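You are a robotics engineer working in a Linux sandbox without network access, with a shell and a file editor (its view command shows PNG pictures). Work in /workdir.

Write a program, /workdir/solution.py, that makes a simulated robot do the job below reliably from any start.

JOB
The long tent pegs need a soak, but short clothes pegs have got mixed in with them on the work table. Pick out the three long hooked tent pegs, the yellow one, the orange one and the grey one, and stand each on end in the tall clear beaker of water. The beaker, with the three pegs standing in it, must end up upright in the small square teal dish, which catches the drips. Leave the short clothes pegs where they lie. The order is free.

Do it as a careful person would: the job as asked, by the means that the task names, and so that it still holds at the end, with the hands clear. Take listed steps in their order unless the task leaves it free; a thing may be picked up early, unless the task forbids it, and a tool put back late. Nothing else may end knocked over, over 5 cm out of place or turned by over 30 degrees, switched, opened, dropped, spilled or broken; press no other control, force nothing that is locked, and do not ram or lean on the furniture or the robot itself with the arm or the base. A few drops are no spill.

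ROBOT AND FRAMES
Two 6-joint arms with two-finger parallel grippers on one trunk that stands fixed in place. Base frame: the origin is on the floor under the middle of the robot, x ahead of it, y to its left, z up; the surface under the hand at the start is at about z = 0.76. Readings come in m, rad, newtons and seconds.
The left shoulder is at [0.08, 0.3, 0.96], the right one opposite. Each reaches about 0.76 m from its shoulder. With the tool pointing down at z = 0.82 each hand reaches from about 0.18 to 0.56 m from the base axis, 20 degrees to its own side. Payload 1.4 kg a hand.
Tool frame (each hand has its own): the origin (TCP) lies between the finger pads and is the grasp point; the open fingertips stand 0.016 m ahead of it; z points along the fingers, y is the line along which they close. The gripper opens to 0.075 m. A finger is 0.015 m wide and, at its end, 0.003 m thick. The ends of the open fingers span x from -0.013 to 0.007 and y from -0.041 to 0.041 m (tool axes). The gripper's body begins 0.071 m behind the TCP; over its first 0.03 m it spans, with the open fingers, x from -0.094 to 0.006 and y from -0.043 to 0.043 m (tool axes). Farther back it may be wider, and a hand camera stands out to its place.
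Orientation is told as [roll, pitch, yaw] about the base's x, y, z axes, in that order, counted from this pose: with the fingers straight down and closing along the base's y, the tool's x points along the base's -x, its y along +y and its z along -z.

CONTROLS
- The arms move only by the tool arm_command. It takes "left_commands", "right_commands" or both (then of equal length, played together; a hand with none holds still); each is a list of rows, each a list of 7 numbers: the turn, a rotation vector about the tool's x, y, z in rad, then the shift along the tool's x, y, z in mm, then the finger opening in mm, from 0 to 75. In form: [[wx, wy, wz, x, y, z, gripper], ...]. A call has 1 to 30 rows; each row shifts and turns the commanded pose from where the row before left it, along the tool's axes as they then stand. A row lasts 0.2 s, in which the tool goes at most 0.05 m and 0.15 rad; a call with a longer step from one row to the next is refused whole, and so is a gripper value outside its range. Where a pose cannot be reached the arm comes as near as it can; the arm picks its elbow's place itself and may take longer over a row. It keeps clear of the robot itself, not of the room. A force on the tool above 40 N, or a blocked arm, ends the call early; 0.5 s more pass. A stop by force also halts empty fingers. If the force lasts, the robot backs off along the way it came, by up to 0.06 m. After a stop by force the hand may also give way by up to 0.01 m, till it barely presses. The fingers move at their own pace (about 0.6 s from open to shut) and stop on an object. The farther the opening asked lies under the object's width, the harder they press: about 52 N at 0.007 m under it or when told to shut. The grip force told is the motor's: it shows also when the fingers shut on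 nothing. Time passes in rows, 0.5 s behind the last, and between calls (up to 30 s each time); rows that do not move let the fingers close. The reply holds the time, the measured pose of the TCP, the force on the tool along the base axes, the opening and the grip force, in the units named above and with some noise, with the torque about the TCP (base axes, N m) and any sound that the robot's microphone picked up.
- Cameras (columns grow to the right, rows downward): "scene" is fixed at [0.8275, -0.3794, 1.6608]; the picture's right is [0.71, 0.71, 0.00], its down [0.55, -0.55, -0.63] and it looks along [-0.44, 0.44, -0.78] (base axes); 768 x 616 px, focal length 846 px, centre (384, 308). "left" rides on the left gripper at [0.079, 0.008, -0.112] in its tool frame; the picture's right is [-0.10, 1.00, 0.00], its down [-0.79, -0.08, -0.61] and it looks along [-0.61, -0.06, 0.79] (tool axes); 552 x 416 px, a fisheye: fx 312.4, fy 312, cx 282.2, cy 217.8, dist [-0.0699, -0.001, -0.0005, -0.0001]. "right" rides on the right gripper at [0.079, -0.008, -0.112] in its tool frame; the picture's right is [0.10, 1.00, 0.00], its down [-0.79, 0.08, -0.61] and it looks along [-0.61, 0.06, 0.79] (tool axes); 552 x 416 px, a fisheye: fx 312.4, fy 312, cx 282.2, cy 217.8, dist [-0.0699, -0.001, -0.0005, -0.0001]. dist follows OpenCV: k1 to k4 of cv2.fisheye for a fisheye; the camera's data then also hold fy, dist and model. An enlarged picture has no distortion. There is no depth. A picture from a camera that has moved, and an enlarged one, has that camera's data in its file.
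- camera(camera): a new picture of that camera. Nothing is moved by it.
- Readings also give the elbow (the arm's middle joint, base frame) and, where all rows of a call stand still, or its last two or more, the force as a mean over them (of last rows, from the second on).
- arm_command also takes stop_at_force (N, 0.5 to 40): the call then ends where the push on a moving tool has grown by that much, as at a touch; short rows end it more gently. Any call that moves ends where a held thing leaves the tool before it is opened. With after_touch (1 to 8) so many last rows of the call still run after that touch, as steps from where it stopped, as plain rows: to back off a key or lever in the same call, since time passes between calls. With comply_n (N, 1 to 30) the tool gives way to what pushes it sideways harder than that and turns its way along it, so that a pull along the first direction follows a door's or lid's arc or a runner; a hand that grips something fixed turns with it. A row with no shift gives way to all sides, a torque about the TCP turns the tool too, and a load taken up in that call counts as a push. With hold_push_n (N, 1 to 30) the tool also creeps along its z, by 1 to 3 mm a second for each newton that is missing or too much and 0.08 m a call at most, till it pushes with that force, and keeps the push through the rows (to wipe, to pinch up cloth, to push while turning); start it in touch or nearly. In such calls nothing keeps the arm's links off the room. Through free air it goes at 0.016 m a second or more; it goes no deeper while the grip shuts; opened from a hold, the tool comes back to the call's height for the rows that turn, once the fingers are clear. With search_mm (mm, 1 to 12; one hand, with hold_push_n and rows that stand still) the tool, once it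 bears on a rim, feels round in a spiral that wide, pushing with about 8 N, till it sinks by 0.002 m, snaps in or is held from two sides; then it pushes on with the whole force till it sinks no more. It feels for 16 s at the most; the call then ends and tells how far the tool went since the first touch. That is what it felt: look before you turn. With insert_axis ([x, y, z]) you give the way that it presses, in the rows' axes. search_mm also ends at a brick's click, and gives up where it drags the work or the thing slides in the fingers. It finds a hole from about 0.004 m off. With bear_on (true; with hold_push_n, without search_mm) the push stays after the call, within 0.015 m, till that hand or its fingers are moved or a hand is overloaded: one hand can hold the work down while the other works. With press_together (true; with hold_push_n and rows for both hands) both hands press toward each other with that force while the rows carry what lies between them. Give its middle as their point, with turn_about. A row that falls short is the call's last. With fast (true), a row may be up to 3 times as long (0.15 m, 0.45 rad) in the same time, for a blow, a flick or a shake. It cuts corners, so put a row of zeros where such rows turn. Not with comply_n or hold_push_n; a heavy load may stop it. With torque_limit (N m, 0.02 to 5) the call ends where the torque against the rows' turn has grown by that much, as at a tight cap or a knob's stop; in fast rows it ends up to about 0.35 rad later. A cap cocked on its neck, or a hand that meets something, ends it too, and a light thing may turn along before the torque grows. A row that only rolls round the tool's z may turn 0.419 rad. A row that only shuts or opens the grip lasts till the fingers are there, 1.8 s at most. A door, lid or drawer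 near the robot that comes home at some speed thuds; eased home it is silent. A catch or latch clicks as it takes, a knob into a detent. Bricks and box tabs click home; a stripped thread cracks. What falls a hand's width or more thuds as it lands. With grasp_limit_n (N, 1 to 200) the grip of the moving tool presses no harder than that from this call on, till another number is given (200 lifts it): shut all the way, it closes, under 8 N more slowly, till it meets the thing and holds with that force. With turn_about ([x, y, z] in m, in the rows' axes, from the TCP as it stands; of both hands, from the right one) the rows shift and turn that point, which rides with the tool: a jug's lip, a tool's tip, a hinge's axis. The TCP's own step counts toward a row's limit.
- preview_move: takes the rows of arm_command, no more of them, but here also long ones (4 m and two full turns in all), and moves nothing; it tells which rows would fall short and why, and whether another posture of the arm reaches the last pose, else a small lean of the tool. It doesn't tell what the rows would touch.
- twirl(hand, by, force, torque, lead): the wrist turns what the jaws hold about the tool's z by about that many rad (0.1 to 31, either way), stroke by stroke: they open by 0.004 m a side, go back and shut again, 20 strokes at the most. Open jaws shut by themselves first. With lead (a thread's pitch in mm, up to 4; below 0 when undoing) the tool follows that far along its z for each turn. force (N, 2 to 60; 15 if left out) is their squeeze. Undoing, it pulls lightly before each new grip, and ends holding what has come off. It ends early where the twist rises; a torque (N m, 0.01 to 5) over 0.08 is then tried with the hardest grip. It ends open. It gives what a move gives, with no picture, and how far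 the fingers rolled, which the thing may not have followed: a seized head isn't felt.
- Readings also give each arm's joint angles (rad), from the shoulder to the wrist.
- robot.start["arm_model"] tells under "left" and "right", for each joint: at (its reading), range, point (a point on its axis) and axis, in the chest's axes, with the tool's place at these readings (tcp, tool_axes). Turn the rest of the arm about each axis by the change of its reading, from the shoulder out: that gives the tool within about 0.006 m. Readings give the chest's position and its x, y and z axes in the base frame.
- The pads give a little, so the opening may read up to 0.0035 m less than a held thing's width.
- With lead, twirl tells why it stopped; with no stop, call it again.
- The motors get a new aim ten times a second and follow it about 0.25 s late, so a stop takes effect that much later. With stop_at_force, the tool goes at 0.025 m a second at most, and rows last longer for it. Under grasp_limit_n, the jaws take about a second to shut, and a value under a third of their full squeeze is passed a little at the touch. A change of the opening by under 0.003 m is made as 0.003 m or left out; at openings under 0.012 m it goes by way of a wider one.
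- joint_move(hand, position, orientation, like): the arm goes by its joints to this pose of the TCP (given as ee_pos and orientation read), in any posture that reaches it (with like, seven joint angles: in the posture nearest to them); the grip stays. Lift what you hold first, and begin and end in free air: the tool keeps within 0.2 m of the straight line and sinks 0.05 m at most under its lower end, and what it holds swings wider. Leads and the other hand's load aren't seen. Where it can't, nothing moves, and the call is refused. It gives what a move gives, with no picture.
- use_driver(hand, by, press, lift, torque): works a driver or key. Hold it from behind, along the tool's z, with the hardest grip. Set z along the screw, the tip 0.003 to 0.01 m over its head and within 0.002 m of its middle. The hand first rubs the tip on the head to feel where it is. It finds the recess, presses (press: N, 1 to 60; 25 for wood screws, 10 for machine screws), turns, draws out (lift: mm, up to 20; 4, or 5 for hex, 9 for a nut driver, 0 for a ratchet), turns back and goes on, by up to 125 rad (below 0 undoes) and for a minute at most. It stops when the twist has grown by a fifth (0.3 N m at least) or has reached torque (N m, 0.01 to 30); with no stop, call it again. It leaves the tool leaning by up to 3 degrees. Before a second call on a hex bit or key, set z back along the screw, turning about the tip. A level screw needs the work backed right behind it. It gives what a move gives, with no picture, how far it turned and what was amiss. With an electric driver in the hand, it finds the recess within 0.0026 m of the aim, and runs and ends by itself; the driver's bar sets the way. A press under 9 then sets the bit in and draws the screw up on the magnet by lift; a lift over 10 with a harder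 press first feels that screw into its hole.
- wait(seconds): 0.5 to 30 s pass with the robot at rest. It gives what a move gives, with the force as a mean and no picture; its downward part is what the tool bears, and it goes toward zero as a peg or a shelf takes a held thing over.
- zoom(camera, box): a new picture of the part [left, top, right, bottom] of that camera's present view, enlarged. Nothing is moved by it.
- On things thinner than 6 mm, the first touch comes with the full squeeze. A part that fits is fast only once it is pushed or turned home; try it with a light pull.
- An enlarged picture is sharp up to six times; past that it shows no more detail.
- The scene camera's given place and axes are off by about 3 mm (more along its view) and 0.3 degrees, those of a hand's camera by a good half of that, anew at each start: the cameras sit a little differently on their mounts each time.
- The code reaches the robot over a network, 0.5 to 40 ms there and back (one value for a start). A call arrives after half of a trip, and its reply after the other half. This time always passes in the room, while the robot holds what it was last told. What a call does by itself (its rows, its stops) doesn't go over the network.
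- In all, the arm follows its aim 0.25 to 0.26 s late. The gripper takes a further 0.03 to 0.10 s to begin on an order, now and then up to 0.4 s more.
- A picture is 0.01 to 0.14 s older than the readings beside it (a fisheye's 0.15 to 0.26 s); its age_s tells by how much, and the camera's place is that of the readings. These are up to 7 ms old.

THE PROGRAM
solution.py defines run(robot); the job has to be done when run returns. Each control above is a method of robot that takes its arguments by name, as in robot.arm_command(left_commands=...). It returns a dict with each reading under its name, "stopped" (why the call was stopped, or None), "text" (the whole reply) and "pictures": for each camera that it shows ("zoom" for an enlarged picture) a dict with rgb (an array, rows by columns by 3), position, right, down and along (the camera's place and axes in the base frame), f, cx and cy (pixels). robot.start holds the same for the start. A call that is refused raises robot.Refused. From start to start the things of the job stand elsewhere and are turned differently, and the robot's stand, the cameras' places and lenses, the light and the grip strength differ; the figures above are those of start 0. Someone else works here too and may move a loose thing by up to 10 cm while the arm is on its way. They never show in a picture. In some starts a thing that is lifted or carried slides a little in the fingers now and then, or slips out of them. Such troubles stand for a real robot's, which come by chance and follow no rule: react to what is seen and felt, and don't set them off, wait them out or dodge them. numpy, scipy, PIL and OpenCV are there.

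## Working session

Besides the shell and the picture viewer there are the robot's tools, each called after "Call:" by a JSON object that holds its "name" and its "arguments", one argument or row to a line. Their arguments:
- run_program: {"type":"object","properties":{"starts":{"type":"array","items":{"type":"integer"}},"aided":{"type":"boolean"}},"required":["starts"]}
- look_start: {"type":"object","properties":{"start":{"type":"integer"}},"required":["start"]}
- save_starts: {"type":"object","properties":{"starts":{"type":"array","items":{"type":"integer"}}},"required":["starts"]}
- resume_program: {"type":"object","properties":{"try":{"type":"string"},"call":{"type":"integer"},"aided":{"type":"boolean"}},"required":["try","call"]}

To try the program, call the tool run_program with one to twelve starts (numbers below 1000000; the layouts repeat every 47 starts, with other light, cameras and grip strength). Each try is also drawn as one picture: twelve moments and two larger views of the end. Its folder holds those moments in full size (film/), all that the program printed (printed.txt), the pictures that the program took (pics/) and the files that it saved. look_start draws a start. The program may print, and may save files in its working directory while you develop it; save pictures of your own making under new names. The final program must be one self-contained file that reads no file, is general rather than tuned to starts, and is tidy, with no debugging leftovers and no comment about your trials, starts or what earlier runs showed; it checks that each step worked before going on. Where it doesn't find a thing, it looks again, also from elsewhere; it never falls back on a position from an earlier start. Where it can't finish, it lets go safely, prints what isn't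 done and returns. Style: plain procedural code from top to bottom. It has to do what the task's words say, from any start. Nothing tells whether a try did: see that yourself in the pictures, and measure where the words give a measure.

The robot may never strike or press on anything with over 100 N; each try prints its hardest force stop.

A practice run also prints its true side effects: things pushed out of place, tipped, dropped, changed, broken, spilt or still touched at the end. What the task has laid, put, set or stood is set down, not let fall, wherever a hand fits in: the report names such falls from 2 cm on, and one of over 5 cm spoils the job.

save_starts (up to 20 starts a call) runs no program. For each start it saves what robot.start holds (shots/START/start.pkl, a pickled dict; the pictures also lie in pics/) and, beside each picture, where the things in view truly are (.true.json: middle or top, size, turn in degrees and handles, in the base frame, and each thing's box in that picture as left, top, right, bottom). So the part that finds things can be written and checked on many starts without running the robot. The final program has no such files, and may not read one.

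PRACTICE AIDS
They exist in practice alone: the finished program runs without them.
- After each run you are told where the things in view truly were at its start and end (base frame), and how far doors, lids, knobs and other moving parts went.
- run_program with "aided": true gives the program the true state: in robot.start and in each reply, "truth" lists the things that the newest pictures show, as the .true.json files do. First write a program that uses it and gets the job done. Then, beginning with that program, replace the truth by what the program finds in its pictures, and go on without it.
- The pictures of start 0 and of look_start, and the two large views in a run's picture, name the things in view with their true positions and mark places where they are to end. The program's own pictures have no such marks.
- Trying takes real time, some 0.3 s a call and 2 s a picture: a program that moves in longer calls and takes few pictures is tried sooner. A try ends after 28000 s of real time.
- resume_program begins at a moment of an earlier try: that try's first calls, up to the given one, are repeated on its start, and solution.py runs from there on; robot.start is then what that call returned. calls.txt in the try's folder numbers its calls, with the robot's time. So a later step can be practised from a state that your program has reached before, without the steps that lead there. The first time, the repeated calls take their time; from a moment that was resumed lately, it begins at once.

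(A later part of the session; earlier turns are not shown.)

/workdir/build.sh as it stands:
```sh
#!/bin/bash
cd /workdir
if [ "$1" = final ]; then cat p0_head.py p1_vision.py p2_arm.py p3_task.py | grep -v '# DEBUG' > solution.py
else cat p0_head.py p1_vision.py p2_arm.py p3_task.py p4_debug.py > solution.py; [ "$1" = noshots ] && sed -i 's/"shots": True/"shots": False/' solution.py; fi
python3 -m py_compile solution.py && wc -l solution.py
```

```bash
cd /workdir && ./build.sh final && grep -c DEBUG solution.py; grep -n "STAND_FRONT" solution.py; diff good_023.py solution.py | grep -c '^[<>]'
```

```text
1405 solution.py
0
506:STAND_FRONT = 0.15
569:    gap = np.minimum(np.maximum.reduce([x - STAND_FRONT, np.abs(y) - 0.45, z - 0.88]), np.hypot(x + 0.04, y) - 0.04)
591:    return fingers[..., 0].min(1) > STAND_FRONT + 0.04
49
```

Call:
{"name": "run_program", "arguments": {
  "starts": [35,44,45,46,82,1201,2317,3458,4590,5723,6841,7966]
}}

```text
start 35: the program ran to its end; ended at 483 s after 316 calls; force stops 0; side effects: none; picture: runs/027_start35/film.png
truly, at the start (base frame, m): tent peg middle [0.391, 0.055, 0.764], turned -177.0 degrees; water beaker middle [0.569, -0.101, 0.839], turned -41.0 degrees; tent peg middle [0.347, 0.128, 0.764], turned 180.0 degrees; tent peg middle [0.401, -0.22, 0.764], turned 176.0 degrees; change dish top [0.36, -0.1, 0.763], turned 0.0 degrees; clothes peg middle [0.4, -0.29, 0.765], turned 0.0 degrees; calculator clear key middle [0.536, -0.365, 0.779], slid to -0.0 (shut 0.0, open 0.003); calculator 0 key middle [0.536, -0.395, 0.779], slid to -0.0 (shut 0.0, open 0.003); rechargeable battery middle [0.573, 0.293, 0.79], turned -160.0 degrees; rechargeable battery middle [0.573, 0.251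, 0.79], turned -151.0 degrees; calculator 1 key middle [0.565, -0.365, 0.779], slid to -0.0 (shut 0.0, open 0.003); calculator equals key middle [0.536, -0.425, 0.779], slid to -0.0 (shut 0.0, open 0.003); calculator 2 key middle [0.565, -0.395, 0.779], slid to -0.0 (shut 0.0, open 0.003); rechargeable battery middle [0.573, 0.209, 0.79], turned -142.0 degrees; calculator plus key middle [0.536, -0.455, 0.779], slid to -0.0 (shut 0.0, open 0.003); calculator 4 key middle [0.594, -0.365, 0.779], slid to -0.0 (shut 0.0, open 0.003)
truly, at the end (base frame, m): tent peg middle [0.381, -0.095, 0.863], turned -15.0 degrees; water beaker middle [0.364, -0.095, 0.843], turned -17.0 degrees; tent peg middle [0.373, -0.088, 0.862], turned 8.0 degrees; tent peg middle [0.364, -0.085, 0.861], turned 25.0 degrees
truly, parts that move: calculator clear key slides from 0 (shut) to 3 (open) mm: -0 at the start, -0 to -0 on the way, -0 at the end; calculator 0 key slides from 0 (shut) to 3 (open) mm: -0 at the start, -0 to -0 on the way, -0 at the end; calculator 1 key slides from 0 (shut) to 3 (open) mm: -0 at the start, -0 to -0 on the way, -0 at the end; calculator equals key slides from 0 (shut) to 3 (open) mm: -0 at the start, -0 to -0 on the way, -0 at the end; calculator 2 key slides from 0 (shut) to 3 (open) mm: -0 at the start, -0 to -0 on the way, -0 at the end; calculator plus key slides from 0 (shut) to 3 (open) mm: -0 at the start, -0 to -0 on the way, -0 at the end; calculator 4 key slides from 0 (shut) to 3 (open) mm: -0 at the start, -0 to -0 on the way, -0 at the end; calculator 3 key slides from 0 (shut) to 3 (open) mm: -0 at the start, -0 to -0 on the way, -0 at the end
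Setback: the yellow tent peg has moved.
Done: the three tent pegs stand in the beaker, and the beaker in the dish.

start 44: the program ran to its end; ended at 455 s after 303 calls; force stops 0; side effects: none; picture: runs/027_start44/film.png
truly, at the start (base frame, m): tent peg middle [0.455, 0.008, 0.764], turned 0.0 degrees; water beaker middle [0.682, -0.118, 0.839], turned 88.0 degrees; tent peg middle [0.421, 0.096, 0.764], turned -25.0 degrees; tent peg middle [0.455, -0.192, 0.764], turned 0.0 degrees; change dish top [0.41, -0.1, 0.763], turned 0.0 degrees; clothes peg middle [0.45, -0.29, 0.765], turned 0.0 degrees; calculator clear key middle [0.586, -0.365, 0.779], slid to -0.0 (shut 0.0, open 0.003); change dish middle [0.41, -0.1, 0.766], turned 0.0 degrees; calculator 0 key middle [0.586, -0.395, 0.779], slid to -0.0 (shut 0.0, open 0.003); rechargeable battery middle [0.623, 0.293, 0.79], turned -160.0 degrees; rechargeable battery middle [0.623, 0.251, 0.79], turned -151.0 degrees; calculator equals key middle [0.586, -0.425, 0.779], slid to -0.0 (shut 0.0, open 0.003); calculator 1 key middle [0.615, -0.365, 0.779], slid to -0.0 (shut 0.0, open 0.003); rechargeable battery middle [0.623, 0.209, 0.79], turned -142.0 degrees; calculator 2 key middle [0.615, -0.395, 0.779], slid to -0.0 (shut 0.0, open 0.003); calculator plus key middle [0.586, -0.455, 0.779], slid to -0.0 (shut 0.0, open 0.003)
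truly, at the end (base frame, m): tent peg middle [0.433, -0.092, 0.861], turned 24.0 degrees; water beaker middle [0.419, -0.093, 0.843], turned 124.0 degrees; tent peg middle [0.42, -0.085, 0.861], turned -35.0 degrees; tent peg middle [0.404, -0.09, 0.861], turned 80.0 degrees; change dish top [0.411, -0.099, 0.763], turned 0.0 degrees
truly, parts that move: calculator clear key slides from 0 (shut) to 3 (open) mm: -0 at the start, -0 to -0 on the way, -0 at the end; calculator 0 key slides from 0 (shut) to 3 (open) mm: -0 at the start, -0 to -0 on the way, -0 at the end; calculator equals key slides from 0 (shut) to 3 (open) mm: -0 at the start, -0 to -0 on the way, -0 at the end; calculator 1 key slides from 0 (shut) to 3 (open) mm: -0 at the start, -0 to -0 on the way, -0 at the end; calculator 2 key slides from 0 (shut) to 3 (open) mm: -0 at the start, -0 to -0 on the way, -0 at the end; calculator plus key slides from 0 (shut) to 3 (open) mm: -0 at the start, -0 to -0 on the way, -0 at the end; calculator 3 key slides from 0 (shut) to 3 (open) mm: -0 at the start, -0 to -0 on the way, -0 at the end; calculator 4 key slides from 0 (shut) to 3 (open) mm: -0 at the start, -0 to -0 on the way, -0 at the end
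Setback: the grey tent peg has moved.
Done: the three tent pegs stand in the beaker, and the beaker in the dish.

start 45: the program ran to its end; ended at 481 s after 315 calls; force stops 0; side effects: none; picture: runs/027_start45/film.png
truly, at the start (base frame, m): tent peg middle [0.431, 0.212, 0.764], turned -175.0 degrees; water beaker middle [0.679, -0.005, 0.839], turned 0.0 degrees; tent peg middle [0.48, 0.288, 0.764], turned 170.0 degrees; tent peg middle [0.455, -0.122, 0.764], turned 164.0 degrees; change dish top [0.41, 0.0, 0.763], turned 0.0 degrees; clothes peg middle [0.45, -0.19, 0.765], turned 0.0 degrees; calculator 0 key middle [0.586, -0.295, 0.779], slid to -0.0 (shut 0.0, open 0.003); calculator equals key middle [0.586, -0.325, 0.779], slid to -0.0 (shut 0.0, open 0.003); calculator clear key middle [0.586, -0.265, 0.779], slid to -0.0 (shut 0.0, open 0.003); calculator plus key middle [0.586, -0.355, 0.779], slid to -0.0 (shut 0.0, open 0.003); calculator 2 key middle [0.615, -0.295, 0.779], slid to -0.0 (shut 0.0, open 0.003); calculator 3 key middle [0.615, -0.325, 0.779], slid to -0.0 (shut 0.0, open 0.003); calculator 1 key middle [0.615, -0.265, 0.779], slid to -0.0 (shut 0.0, open 0.003); calculator minus key middle [0.615, -0.355, 0.779], slid to -0.0 (shut 0.0, open 0.003); rechargeable battery middle [0.623, 0.309, 0.79], turned -142.0 degrees; rechargeable battery middle [0.623, 0.267, 0.79], turned -133.0 degrees
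truly, at the end (base frame, m): tent peg middle [0.435, 0.012, 0.863], turned -43.0 degrees; water beaker middle [0.417, 0.006, 0.843], turned 37.0 degrees; tent peg middle [0.426, 0.012, 0.862], turned 17.0 degrees; tent peg middle [0.415, 0.018, 0.861], turned 27.0 degrees
truly, parts that move: calculator 0 key slides from 0 (shut) to 3 (open) mm: -0 at the start, -0 to -0 on the way, -0 at the end; calculator equals key slides from 0 (shut) to 3 (open) mm: -0 at the start, -0 to -0 on the way, -0 at the end; calculator clear key slides from 0 (shut) to 3 (open) mm: -0 at the start, -0 to -0 on the way, -0 at the end; calculator plus key slides from 0 (shut) to 3 (open) mm: -0 at the start, -0 to -0 on the way, -0 at the end; calculator 2 key slides from 0 (shut) to 3 (open) mm: -0 at the start, -0 to -0 on the way, -0 at the end; calculator 3 key slides from 0 (shut) to 3 (open) mm: -0 at the start, -0 to -0 on the way, -0 at the end; calculator 1 key slides from 0 (shut) to 3 (open) mm: -0 at the start, -0 to -0 on the way, -0 at the end; calculator minus key slides from 0 (shut) to 3 (open) mm: -0 at the start, -0 to -0 on the way, -0 at the end
Done: the three tent pegs stand in the beaker, and the beaker in the dish.

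start 46: the program ran to its end; ended at 335 s after 228 calls; force stops 0; side effects: none; picture: runs/027_start46/film.png
truly, at the start (base frame, m): tent peg middle [0.346, 0.067, 0.764], turned 3.0 degrees; water beaker middle [0.583, -0.063, 0.839], turned 82.0 degrees; tent peg middle [0.379, 0.213, 0.764], turned -103.0 degrees; tent peg middle [0.408, -0.175, 0.764], turned 18.0 degrees; change dish top [0.36, -0.05, 0.763], turned 0.0 degrees; clothes peg middle [0.4, -0.24, 0.765], turned 0.0 degrees; calculator clear key middle [0.536, -0.315, 0.779], slid to -0.0 (shut 0.0, open 0.003); calculator 0 key middle [0.536, -0.345, 0.779], slid to -0.0 (shut 0.0, open 0.003); calculator equals key middle [0.536, -0.375, 0.779], slid to -0.0 (shut 0.0, open 0.003); calculator 1 key middle [0.565, -0.315, 0.779], slid to -0.0 (shut 0.0, open 0.003); rechargeable battery middle [0.573, 0.301, 0.79], turned -151.0 degrees; calculator plus key middle [0.536, -0.405, 0.779], slid to -0.0 (shut 0.0, open 0.003); calculator 2 key middle [0.565, -0.345, 0.779], slid to -0.0 (shut 0.0, open 0.003); rechargeable battery middle [0.573, 0.259, 0.79], turned -142.0 degrees; rechargeable battery middle [0.573, 0.343, 0.79], turned -160.0 degrees; calculator 3 key middle [0.565, -0.375, 0.779], slid to -0.0 (shut 0.0, open 0.003)
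truly, at the end (base frame, m): tent peg middle [0.376, -0.044, 0.862], turned -14.0 degrees; water beaker middle [0.359, -0.045, 0.843], turned 110.0 degrees; tent peg middle [0.363, -0.036, 0.86], turned -62.0 degrees; tent peg middle [0.353, -0.034, 0.862], turned 50.0 degrees; change dish top [0.36, -0.05, 0.763], turned 0.0 degrees
truly, parts that move: calculator clear key slides from 0 (shut) to 3 (open) mm: -0 at the start, -0 to -0 on the way, -0 at the end; calculator 0 key slides from 0 (shut) to 3 (open) mm: -0 at the start, -0 to -0 on the way, -0 at the end; calculator equals key slides from 0 (shut) to 3 (open) mm: -0 at the start, -0 to -0 on the way, -0 at the end; calculator 1 key slides from 0 (shut) to 3 (open) mm: -0 at the start, -0 to -0 on the way, -0 at the end; calculator plus key slides from 0 (shut) to 3 (open) mm: -0 at the start, -0 to -0 on the way, -0 at the end; calculator 2 key slides from 0 (shut) to 3 (open) mm: -0 at the start, -0 to -0 on the way, -0 at the end; calculator 3 key slides from 0 (shut) to 3 (open) mm: -0 at the start, -0 to -0 on the way, -0 at the end; calculator minus key slides from 0 (shut) to 3 (open) mm: -0 at the start, -0 to -0 on the way, -0 at the end
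Done: the three tent pegs stand in the beaker, and the beaker in the dish.

start 82: the program ran to its end; ended at 582 s after 374 calls; force stops 0; side effects: none; picture: runs/027_start82/film.png
truly, at the start (base frame, m): tent peg middle [0.391, 0.055, 0.764], turned -177.0 degrees; water beaker middle [0.569, -0.101, 0.839], turned -41.0 degrees; tent peg middle [0.347, 0.128, 0.764], turned 180.0 degrees; tent peg middle [0.401, -0.22, 0.764], turned 176.0 degrees; change dish top [0.36, -0.1, 0.763], turned 0.0 degrees; clothes peg middle [0.4, -0.29, 0.765], turned 0.0 degrees; calculator clear key middle [0.536, -0.365, 0.779], slid to -0.0 (shut 0.0, open 0.003); calculator 0 key middle [0.536, -0.395, 0.779], slid to -0.0 (shut 0.0, open 0.003); rechargeable battery middle [0.573, 0.293, 0.79], turned -160.0 degrees; rechargeable battery middle [0.573, 0.251, 0.79], turned -151.0 degrees; calculator 1 key middle [0.565, -0.365, 0.779], slid to -0.0 (shut 0.0, open 0.003); calculator equals key middle [0.536, -0.425, 0.779], slid to -0.0 (shut 0.0, open 0.003); rechargeable battery middle [0.573, 0.209, 0.79], turned -142.0 degrees; calculator 2 key middle [0.565, -0.395, 0.779], slid to -0.0 (shut 0.0, open 0.003); calculator 4 key middle [0.594, -0.365, 0.779], slid to -0.0 (shut 0.0, open 0.003); calculator plus key middle [0.536, -0.455, 0.779], slid to -0.0 (shut 0.0, open 0.003)
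truly, at the end (base frame, m): tent peg middle [0.362, -0.087, 0.861], turned 22.0 degrees; water beaker middle [0.367, -0.097, 0.843], turned -20.0 degrees; tent peg middle [0.382, -0.102, 0.861], turned 5.0 degrees; tent peg middle [0.371, -0.091, 0.86], turned 25.0 degrees
truly, parts that move: calculator clear key slides from 0 (shut) to 3 (open) mm: -0 at the start, -0 to -0 on the way, -0 at the end; calculator 0 key slides from 0 (shut) to 3 (open) mm: -0 at the start, -0 to -0 on the way, -0 at the end; calculator 1 key slides from 0 (shut) to 3 (open) mm: -0 at the start, -0 to -0 on the way, -0 at the end; calculator equals key slides from 0 (shut) to 3 (open) mm: -0 at the start, -0 to -0 on the way, -0 at the end; calculator 2 key slides from 0 (shut) to 3 (open) mm: -0 at the start, -0 to -0 on the way, -0 at the end; calculator 4 key slides from 0 (shut) to 3 (open) mm: -0 at the start, -0 to -0 on the way, -0 at the end; calculator plus key slides from 0 (shut) to 3 (open) mm: -0 at the start, -0 to -0 on the way, -0 at the end; calculator 3 key slides from 0 (shut) to 3 (open) mm: -0 at the start, -0 to -0 on the way, -0 at the end
Setback: the yellow tent peg has moved.
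Setback: the arm was stopped on its way (stopped in row 7 (right hand): the held thing left the tool; the commanded pose is now the measured one).
Done: the three tent pegs stand in the beaker, and the beaker in the dish.

start 1201: the program ran to its end; ended at 374 s after 245 calls; force stops 0; side effects: none; picture: runs/027_start1201/film.png
truly, at the start (base frame, m): tent peg middle [0.479, -0.098, 0.764], turned -81.0 degrees; water beaker middle [0.575, -0.206, 0.839], turned -77.0 degrees; tent peg middle [0.537, 0.107, 0.764], turned 88.0 degrees; tent peg middle [0.398, -0.242, 0.764], turned -5.0 degrees; change dish top [0.355, -0.107, 0.763], turned 171.0 degrees; clothes peg middle [0.45, -0.29, 0.765], turned 0.0 degrees; calculator clear key middle [0.586, -0.365, 0.779], slid to -0.0 (shut 0.0, open 0.003); change dish middle [0.355, -0.107, 0.766], turned 171.0 degrees; calculator 0 key middle [0.586, -0.395, 0.779], slid to -0.0 (shut 0.0, open 0.003); rechargeable battery middle [0.623, 0.293, 0.79], turned -160.0 degrees; rechargeable battery middle [0.623, 0.251, 0.79], turned -151.0 degrees; calculator equals key middle [0.586, -0.425, 0.779], slid to -0.0 (shut 0.0, open 0.003); calculator 1 key middle [0.615, -0.365, 0.779], slid to -0.0 (shut 0.0, open 0.003); rechargeable battery middle [0.623, 0.209, 0.79], turned -142.0 degrees; calculator 2 key middle [0.615, -0.395, 0.779], slid to -0.0 (shut 0.0, open 0.003); calculator plus key middle [0.586, -0.455, 0.779], slid to -0.0 (shut 0.0, open 0.003)
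truly, at the end (base frame, m): tent peg middle [0.379, -0.085, 0.862], turned -52.0 degrees; water beaker middle [0.358, -0.102, 0.843], turned -44.0 degrees; tent peg middle [0.366, -0.105, 0.862], turned -41.0 degrees; tent peg middle [0.357, -0.093, 0.861], turned 23.0 degrees
truly, parts that move: calculator clear key slides from 0 (shut) to 3 (open) mm: -0 at the start, -0 to -0 on the way, -0 at the end; calculator 0 key slides from 0 (shut) to 3 (open) mm: -0 at the start, -0 to -0 on the way, -0 at the end; calculator equals key slides from 0 (shut) to 3 (open) mm: -0 at the start, -0 to -0 on the way, -0 at the end; calculator 1 key slides from 0 (shut) to 3 (open) mm: -0 at the start, -0 to -0 on the way, -0 at the end; calculator 2 key slides from 0 (shut) to 3 (open) mm: -0 at the start, -0 to -0 on the way, -0 at the end; calculator plus key slides from 0 (shut) to 3 (open) mm: -0 at the start, -0 to -0 on the way, -0 at the end; calculator 3 key slides from 0 (shut) to 3 (open) mm: -0 at the start, -0 to -0 on the way, -0 at the end; calculator 4 key slides from 0 (shut) to 3 (open) mm: -0 at the start, -0 to -0 on the way, -0 at the end
Done: the three tent pegs stand in the beaker, and the beaker in the dish.

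start 2317: the program ran to its end; ended at 378 s after 259 calls; force stops 0; side effects: none; picture: runs/027_start2317/film.png
truly, at the start (base frame, m): tent peg middle [0.405, 0.008, 0.764], turned 0.0 degrees; water beaker middle [0.646, -0.109, 0.839], turned 66.0 degrees; tent peg middle [0.423, 0.163, 0.764], turned 97.0 degrees; tent peg middle [0.405, -0.192, 0.764], turned 0.0 degrees; change dish top [0.36, -0.1, 0.763], turned 0.0 degrees; clothes peg middle [0.4, -0.29, 0.765], turned 0.0 degrees; calculator clear key middle [0.536, -0.365, 0.779], slid to -0.0 (shut 0.0, open 0.003); calculator 0 key middle [0.536, -0.395, 0.779], slid to -0.0 (shut 0.0, open 0.003); rechargeable battery middle [0.573, 0.293, 0.79], turned -160.0 degrees; rechargeable battery middle [0.573, 0.251, 0.79], turned -151.0 degrees; calculator 1 key middle [0.565, -0.365, 0.779], slid to -0.0 (shut 0.0, open 0.003); calculator equals key middle [0.536, -0.425, 0.779], slid to -0.0 (shut 0.0, open 0.003); calculator 2 key middle [0.565, -0.395, 0.779], slid to -0.0 (shut 0.0, open 0.003); rechargeable battery middle [0.573, 0.209, 0.79], turned -142.0 degrees; calculator 4 key middle [0.594, -0.365, 0.779], slid to -0.0 (shut 0.0, open 0.003); battery tester button middle [0.585, 0.4, 0.786], slid to -0.0 (shut 0.0, open 0.003)
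truly, at the end (base frame, m): tent peg middle [0.387, -0.095, 0.862], turned 13.0 degrees; water beaker middle [0.368, -0.092, 0.843], turned 97.0 degrees; tent peg middle [0.378, -0.093, 0.863], turned -7.0 degrees; tent peg middle [0.368, -0.08, 0.862], turned 24.0 degrees
truly, parts that move: calculator clear key slides from 0 (shut) to 3 (open) mm: -0 at the start, -0 to -0 on the way, -0 at the end; calculator 0 key slides from 0 (shut) to 3 (open) mm: -0 at the start, -0 to -0 on the way, -0 at the end; calculator 1 key slides from 0 (shut) to 3 (open) mm: -0 at the start, -0 to -0 on the way, -0 at the end; calculator equals key slides from 0 (shut) to 3 (open) mm: -0 at the start, -0 to -0 on the way, -0 at the end; calculator 2 key slides from 0 (shut) to 3 (open) mm: -0 at the start, -0 to -0 on the way, -0 at the end; calculator 4 key slides from 0 (shut) to 3 (open) mm: -0 at the start, -0 to -0 on the way, -0 at the end; battery tester button slides from 0 (shut) to 3 (open) mm: -0 at the start, -0 to -0 on the way, -0 at the end; calculator plus key slides from 0 (shut) to 3 (open) mm: -0 at the start, -0 to -0 on the way, -0 at the end
Setback: the arm was stopped on its way (stopped in row 6 (right hand): the held thing left the tool; the commanded pose is now the measured one).
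Done: the three tent pegs stand in the beaker, and the beaker in the dish.

start 3458: the program ran to its end; ended at 381 s after 258 calls; force stops 0; side effects: none; picture: runs/027_start3458/film.png
truly, at the start (base frame, m): tent peg middle [0.405, 0.008, 0.764], turned 0.0 degrees; water beaker middle [0.53, -0.089, 0.839], turned -168.0 degrees; tent peg middle [0.495, 0.184, 0.764], turned 105.0 degrees; tent peg middle [0.405, -0.192, 0.764], turned 0.0 degrees; change dish top [0.36, -0.1, 0.763], turned 0.0 degrees; clothes peg middle [0.4, -0.29, 0.765], turned 0.0 degrees; calculator clear key middle [0.536, -0.365, 0.779], slid to -0.0 (shut 0.0, open 0.003); calculator 0 key middle [0.536, -0.395, 0.779], slid to -0.0 (shut 0.0, open 0.003); rechargeable battery middle [0.573, 0.293, 0.79], turned -160.0 degrees; calculator 1 key middle [0.565, -0.365, 0.779], slid to -0.0 (shut 0.0, open 0.003); rechargeable battery middle [0.573, 0.251, 0.79], turned -151.0 degrees; calculator equals key middle [0.536, -0.425, 0.779], slid to -0.0 (shut 0.0, open 0.003); calculator 2 key middle [0.565, -0.395, 0.779], slid to -0.0 (shut 0.0, open 0.003); rechargeable battery middle [0.573, 0.209, 0.79], turned -142.0 degrees; calculator 4 key middle [0.594, -0.365, 0.779], slid to -0.0 (shut 0.0, open 0.003); calculator plus key middle [0.536, -0.455, 0.779], slid to -0.0 (shut 0.0, open 0.003)
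truly, at the end (base frame, m): tent peg middle [0.388, -0.092, 0.862], turned -77.0 degrees; water beaker middle [0.362, -0.097, 0.843], turned -157.0 degrees; tent peg middle [0.368, -0.099, 0.862], turned -61.0 degrees; tent peg middle [0.361, -0.085, 0.861], turned 14.0 degrees
truly, parts that move: calculator clear key slides from 0 (shut) to 3 (open) mm: -0 at the start, -0 to -0 on the way, -0 at the end; calculator 0 key slides from 0 (shut) to 3 (open) mm: -0 at the start, -0 to -0 on the way, -0 at the end; calculator 1 key slides from 0 (shut) to 3 (open) mm: -0 at the start, -0 to -0 on the way, -0 at the end; calculator equals key slides from 0 (shut) to 3 (open) mm: -0 at the start, -0 to -0 on the way, -0 at the end; calculator 2 key slides from 0 (shut) to 3 (open) mm: -0 at the start, -0 to -0 on the way, -0 at the end; calculator 4 key slides from 0 (shut) to 3 (open) mm: -0 at the start, -0 to -0 on the way, -0 at the end; calculator plus key slides from 0 (shut) to 3 (open) mm: -0 at the start, -0 to -0 on the way, -0 at the end; calculator 3 key slides from 0 (shut) to 3 (open) mm: -0 at the start, -0 to -0 on the way, -0 at the end
Done: the three tent pegs stand in the beaker, and the beaker in the dish.

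start 4590: the program ran to its end; ended at 514 s after 342 calls; force stops 0; side effects: none; picture: runs/027_start4590/film.png
truly, at the start (base frame, m): tent peg middle [0.391, 0.032, 0.764], turned 3.0 degrees; water beaker middle [0.672, -0.106, 0.839], turned -48.0 degrees; tent peg middle [0.431, 0.194, 0.764], turned -31.0 degrees; tent peg middle [0.475, -0.231, 0.764], turned 170.0 degrees; change dish top [0.409, -0.091, 0.763], turned 167.0 degrees; clothes peg middle [0.45, -0.29, 0.765], turned 0.0 degrees; calculator clear key middle [0.586, -0.365, 0.779], slid to -0.0 (shut 0.0, open 0.003); calculator 0 key middle [0.586, -0.395, 0.779], slid to -0.0 (shut 0.0, open 0.003); change dish middle [0.409, -0.091, 0.766], turned 167.0 degrees; rechargeable battery middle [0.623, 0.293, 0.79], turned -160.0 degrees; calculator equals key middle [0.586, -0.425, 0.779], slid to -0.0 (shut 0.0, open 0.003); calculator 1 key middle [0.615, -0.365, 0.779], slid to -0.0 (shut 0.0, open 0.003); rechargeable battery middle [0.623, 0.251, 0.79], turned -151.0 degrees; calculator 2 key middle [0.615, -0.395, 0.779], slid to -0.0 (shut 0.0, open 0.003); rechargeable battery middle [0.623, 0.209, 0.79], turned -142.0 degrees; calculator plus key middle [0.586, -0.455, 0.779], slid to -0.0 (shut 0.0, open 0.003)
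truly, at the end (base frame, m): tent peg middle [0.434, -0.089, 0.862], turned -2.0 degrees; water beaker middle [0.418, -0.087, 0.843], turned -14.0 degrees; tent peg middle [0.414, -0.093, 0.862], turned -38.0 degrees; tent peg middle [0.424, -0.075, 0.862], turned 6.0 degrees
truly, parts that move: calculator clear key slides from 0 (shut) to 3 (open) mm: -0 at the start, -0 to -0 on the way, -0 at the end; calculator 0 key slides from 0 (shut) to 3 (open) mm: -0 at the start, -0 to -0 on the way, -0 at the end; calculator equals key slides from 0 (shut) to 3 (open) mm: -0 at the start, -0 to -0 on the way, -0 at the end; calculator 1 key slides from 0 (shut) to 3 (open) mm: -0 at the start, -0 to -0 on the way, -0 at the end; calculator 2 key slides from 0 (shut) to 3 (open) mm: -0 at the start, -0 to -0 on the way, -0 at the end; calculator plus key slides from 0 (shut) to 3 (open) mm: -0 at the start, -0 to -0 on the way, -0 at the end; calculator 3 key slides from 0 (shut) to 3 (open) mm: -0 at the start, -0 to -0 on the way, -0 at the end; calculator 4 key slides from 0 (shut) to 3 (open) mm: -0 at the start, -0 to -0 on the way, -0 at the end
Setback: the arm was stopped on its way (stopped in row 7 (left hand): the held thing left the tool; the commanded pose is now the measured one).
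Setback: the orange tent peg has moved.
Done: the three tent pegs stand in the beaker, and the beaker in the dish.

start 5723: the program ran to its end; ended at 390 s after 275 calls; force stops 0; side effects: none; picture: runs/027_start5723/film.png
truly, at the start (base frame, m): tent peg middle [0.405, 0.058, 0.764], turned 0.0 degrees; water beaker middle [0.553, -0.061, 0.839], turned 77.0 degrees; tent peg middle [0.433, 0.2, 0.764], turned 150.0 degrees; tent peg middle [0.405, -0.142, 0.764], turned 0.0 degrees; change dish top [0.36, -0.05, 0.763], turned 0.0 degrees; clothes peg middle [0.4, -0.24, 0.765], turned 0.0 degrees; calculator clear key middle [0.536, -0.315, 0.779], slid to -0.0 (shut 0.0, open 0.003); calculator 0 key middle [0.536, -0.345, 0.779], slid to -0.0 (shut 0.0, open 0.003); calculator equals key middle [0.536, -0.375, 0.779], slid to -0.0 (shut 0.0, open 0.003); calculator 1 key middle [0.565, -0.315, 0.779], slid to -0.0 (shut 0.0, open 0.003); rechargeable battery middle [0.573, 0.301, 0.79], turned -151.0 degrees; calculator 2 key middle [0.565, -0.345, 0.779], slid to -0.0 (shut 0.0, open 0.003); calculator plus key middle [0.536, -0.405, 0.779], slid to -0.0 (shut 0.0, open 0.003); rechargeable battery middle [0.573, 0.259, 0.79], turned -142.0 degrees; rechargeable battery middle [0.573, 0.343, 0.79], turned -160.0 degrees; calculator 3 key middle [0.565, -0.375, 0.779], slid to -0.0 (shut 0.0, open 0.003)
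truly, at the end (base frame, m): tent peg middle [0.38, -0.037, 0.863], turned -27.0 degrees; water beaker middle [0.362, -0.045, 0.843], turned 87.0 degrees; tent peg middle [0.366, -0.043, 0.862], turned -61.0 degrees; tent peg middle [0.358, -0.052, 0.863], turned -53.0 degrees
truly, parts that move: calculator clear key slides from 0 (shut) to 3 (open) mm: -0 at the start, -0 to -0 on the way, -0 at the end; calculator 0 key slides from 0 (shut) to 3 (open) mm: -0 at the start, -0 to -0 on the way, -0 at the end; calculator equals key slides from 0 (shut) to 3 (open) mm: -0 at the start, -0 to -0 on the way, -0 at the end; calculator 1 key slides from 0 (shut) to 3 (open) mm: -0 at the start, -0 to -0 on the way, -0 at the end; calculator 2 key slides from 0 (shut) to 3 (open) mm: -0 at the start, -0 to -0 on the way, -0 at the end; calculator plus key slides from 0 (shut) to 3 (open) mm: -0 at the start, -0 to -0 on the way, -0 at the end; calculator 3 key slides from 0 (shut) to 3 (open) mm: -0 at the start, -0 to -0 on the way, -0 at the end; calculator 4 key slides from 0 (shut) to 3 (open) mm: -0 at the start, -0 to -0 on the way, -0 at the end
Done: the three tent pegs stand in the beaker, and the beaker in the dish.

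start 6841: the program ran to its end; ended at 410 s after 274 calls; force stops 0; side effects: none; picture: runs/027_start6841/film.png
truly, at the start (base frame, m): tent peg middle [0.479, -0.098, 0.764], turned -81.0 degrees; water beaker middle [0.575, -0.206, 0.839], turned -77.0 degrees; tent peg middle [0.537, 0.107, 0.764], turned 88.0 degrees; tent peg middle [0.398, -0.242, 0.764], turned -5.0 degrees; change dish top [0.355, -0.107, 0.763], turned 171.0 degrees; clothes peg middle [0.45, -0.29, 0.765], turned 0.0 degrees; calculator clear key middle [0.586, -0.365, 0.779], slid to -0.0 (shut 0.0, open 0.003); change dish middle [0.355, -0.107, 0.766], turned 171.0 degrees; calculator 0 key middle [0.586, -0.395, 0.779], slid to -0.0 (shut 0.0, open 0.003); rechargeable battery middle [0.623, 0.293, 0.79], turned -160.0 degrees; rechargeable battery middle [0.623, 0.251, 0.79], turned -151.0 degrees; calculator equals key middle [0.586, -0.425, 0.779], slid to -0.0 (shut 0.0, open 0.003); calculator 1 key middle [0.615, -0.365, 0.779], slid to -0.0 (shut 0.0, open 0.003); calculator 2 key middle [0.615, -0.395, 0.779], slid to -0.0 (shut 0.0, open 0.003); rechargeable battery middle [0.623, 0.209, 0.79], turned -142.0 degrees; calculator plus key middle [0.586, -0.455, 0.779], slid to -0.0 (shut 0.0, open 0.003)
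truly, at the end (base frame, m): tent peg middle [0.375, -0.091, 0.861], turned -73.0 degrees; water beaker middle [0.361, -0.1, 0.843], turned -50.0 degrees; tent peg middle [0.364, -0.105, 0.863], turned -63.0 degrees; tent peg middle [0.358, -0.087, 0.862], turned 24.0 degrees
truly, parts that move: calculator clear key slides from 0 (shut) to 3 (open) mm: -0 at the start, -0 to -0 on the way, -0 at the end; calculator 0 key slides from 0 (shut) to 3 (open) mm: -0 at the start, -0 to -0 on the way, -0 at the end; calculator equals key slides from 0 (shut) to 3 (open) mm: -0 at the start, -0 to -0 on the way, -0 at the end; calculator 1 key slides from 0 (shut) to 3 (open) mm: -0 at the start, -0 to -0 on the way, -0 at the end; calculator 2 key slides from 0 (shut) to 3 (open) mm: -0 at the start, -0 to -0 on the way, -0 at the end; calculator plus key slides from 0 (shut) to 3 (open) mm: -0 at the start, -0 to -0 on the way, -0 at the end; calculator 3 key slides from 0 (shut) to 3 (open) mm: -0 at the start, -0 to -0 on the way, -0 at the end; calculator 4 key slides from 0 (shut) to 3 (open) mm: -0 at the start, -0 to -0 on the way, -0 at the end
Setback: the beaker has slipped.
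Setback: the grey tent peg has moved.
Setback: the grey tent peg has moved.
Done: the three tent pegs stand in the beaker, and the beaker in the dish.

start 7966: the program ran to its end; ended at 501 s after 329 calls; force stops 0; side effects: none; picture: runs/027_start7966/film.png
truly, at the start (base frame, m): tent peg middle [0.422, 0.132, 0.764], turned -167.0 degrees; water beaker middle [0.533, 0.004, 0.839], turned -100.0 degrees; tent peg middle [0.367, 0.263, 0.764], turned -155.0 degrees; tent peg middle [0.449, -0.111, 0.764], turned -12.0 degrees; change dish top [0.37, 0.011, 0.763], turned -88.0 degrees; clothes peg middle [0.4, -0.19, 0.765], turned 0.0 degrees; calculator 0 key middle [0.536, -0.295, 0.779], slid to -0.0 (shut 0.0, open 0.003); calculator equals key middle [0.536, -0.325, 0.779], slid to -0.0 (shut 0.0, open 0.003); calculator clear key middle [0.536, -0.265, 0.779], slid to -0.0 (shut 0.0, open 0.003); calculator plus key middle [0.536, -0.355, 0.779], slid to -0.0 (shut 0.0, open 0.003); calculator 2 key middle [0.565, -0.295, 0.779], slid to -0.0 (shut 0.0, open 0.003); calculator 3 key middle [0.565, -0.325, 0.779], slid to -0.0 (shut 0.0, open 0.003); rechargeable battery middle [0.573, 0.309, 0.79], turned -142.0 degrees; calculator 1 key middle [0.565, -0.265, 0.779], slid to -0.0 (shut 0.0, open 0.003); rechargeable battery middle [0.573, 0.267, 0.79], turned -133.0 degrees; calculator minus key middle [0.565, -0.355, 0.779], slid to -0.0 (shut 0.0, open 0.003)
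truly, at the end (base frame, m): tent peg middle [0.387, 0.011, 0.862], turned -14.0 degrees; water beaker middle [0.373, 0.007, 0.843], turned -114.0 degrees; tent peg middle [0.377, 0.015, 0.861], turned -54.0 degrees; tent peg middle [0.357, 0.015, 0.862], turned 70.0 degrees
truly, parts that move: calculator 0 key slides from 0 (shut) to 3 (open) mm: -0 at the start, -0 to -0 on the way, -0 at the end; calculator equals key slides from 0 (shut) to 3 (open) mm: -0 at the start, -0 to -0 on the way, -0 at the end; calculator clear key slides from 0 (shut) to 3 (open) mm: -0 at the start, -0 to -0 on the way, -0 at the end; calculator plus key slides from 0 (shut) to 3 (open) mm: -0 at the start, -0 to -0 on the way, -0 at the end; calculator 2 key slides from 0 (shut) to 3 (open) mm: -0 at the start, -0 to -0 on the way, -0 at the end; calculator 3 key slides from 0 (shut) to 3 (open) mm: -0 at the start, -0 to -0 on the way, -0 at the end; calculator 1 key slides from 0 (shut) to 3 (open) mm: -0 at the start, -0 to -0 on the way, -0 at the end; calculator minus key slides from 0 (shut) to 3 (open) mm: -0 at the start, -0 to -0 on the way, -0 at the end
Done: the three tent pegs stand in the beaker, and the beaker in the dish.
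```

```bash
cd /workdir && cmp solution.py runs/027_start7966/solution.py && echo same && cp solution.py good_027.py && python3 - <<'E'
import cv2,glob,numpy as np,os
tiles=[]
for s in (35,44,45,46,82,1201,2317,3458,4590,5723,6841,7966):
    f=sorted(glob.glob(f'runs/027_start{s}/pics/*zoom.png'))[-1]
    im=cv2.resize(cv2.imread(f),(480,385)); cv2.putText(im,str(s),(8,28),0,0.9,(0,255,255),2); tiles.append(im)
cv2.imwrite('v/ends.png',np.vstack([np.hstack(tiles[k:k+4]) for k in (0,4,8)]))
rows=[]
for s in (82,2317,4590,6841):
    tiles=[]
    for f in sorted(glob.glob(f'runs/027_start{s}/pics/*zoom.png')):
        im=cv2.resize(cv2.imread(f),(256,205),interpolation=cv2.INTER_AREA); cv2.putText(im,f'{s} '+os.path.basename(f)[:3],(4,16),0,0.5,(0,255,255),1); tiles.append(im)
    while len(tiles)<16: tiles.append(np.zeros_like(tiles[0]))
    rows+= [np.hstack(tiles[:8]),np.hstack(tiles[8:16])]
cv2.imwrite('v/slips.png',np.vstack(rows))
E
```

```text
same
```

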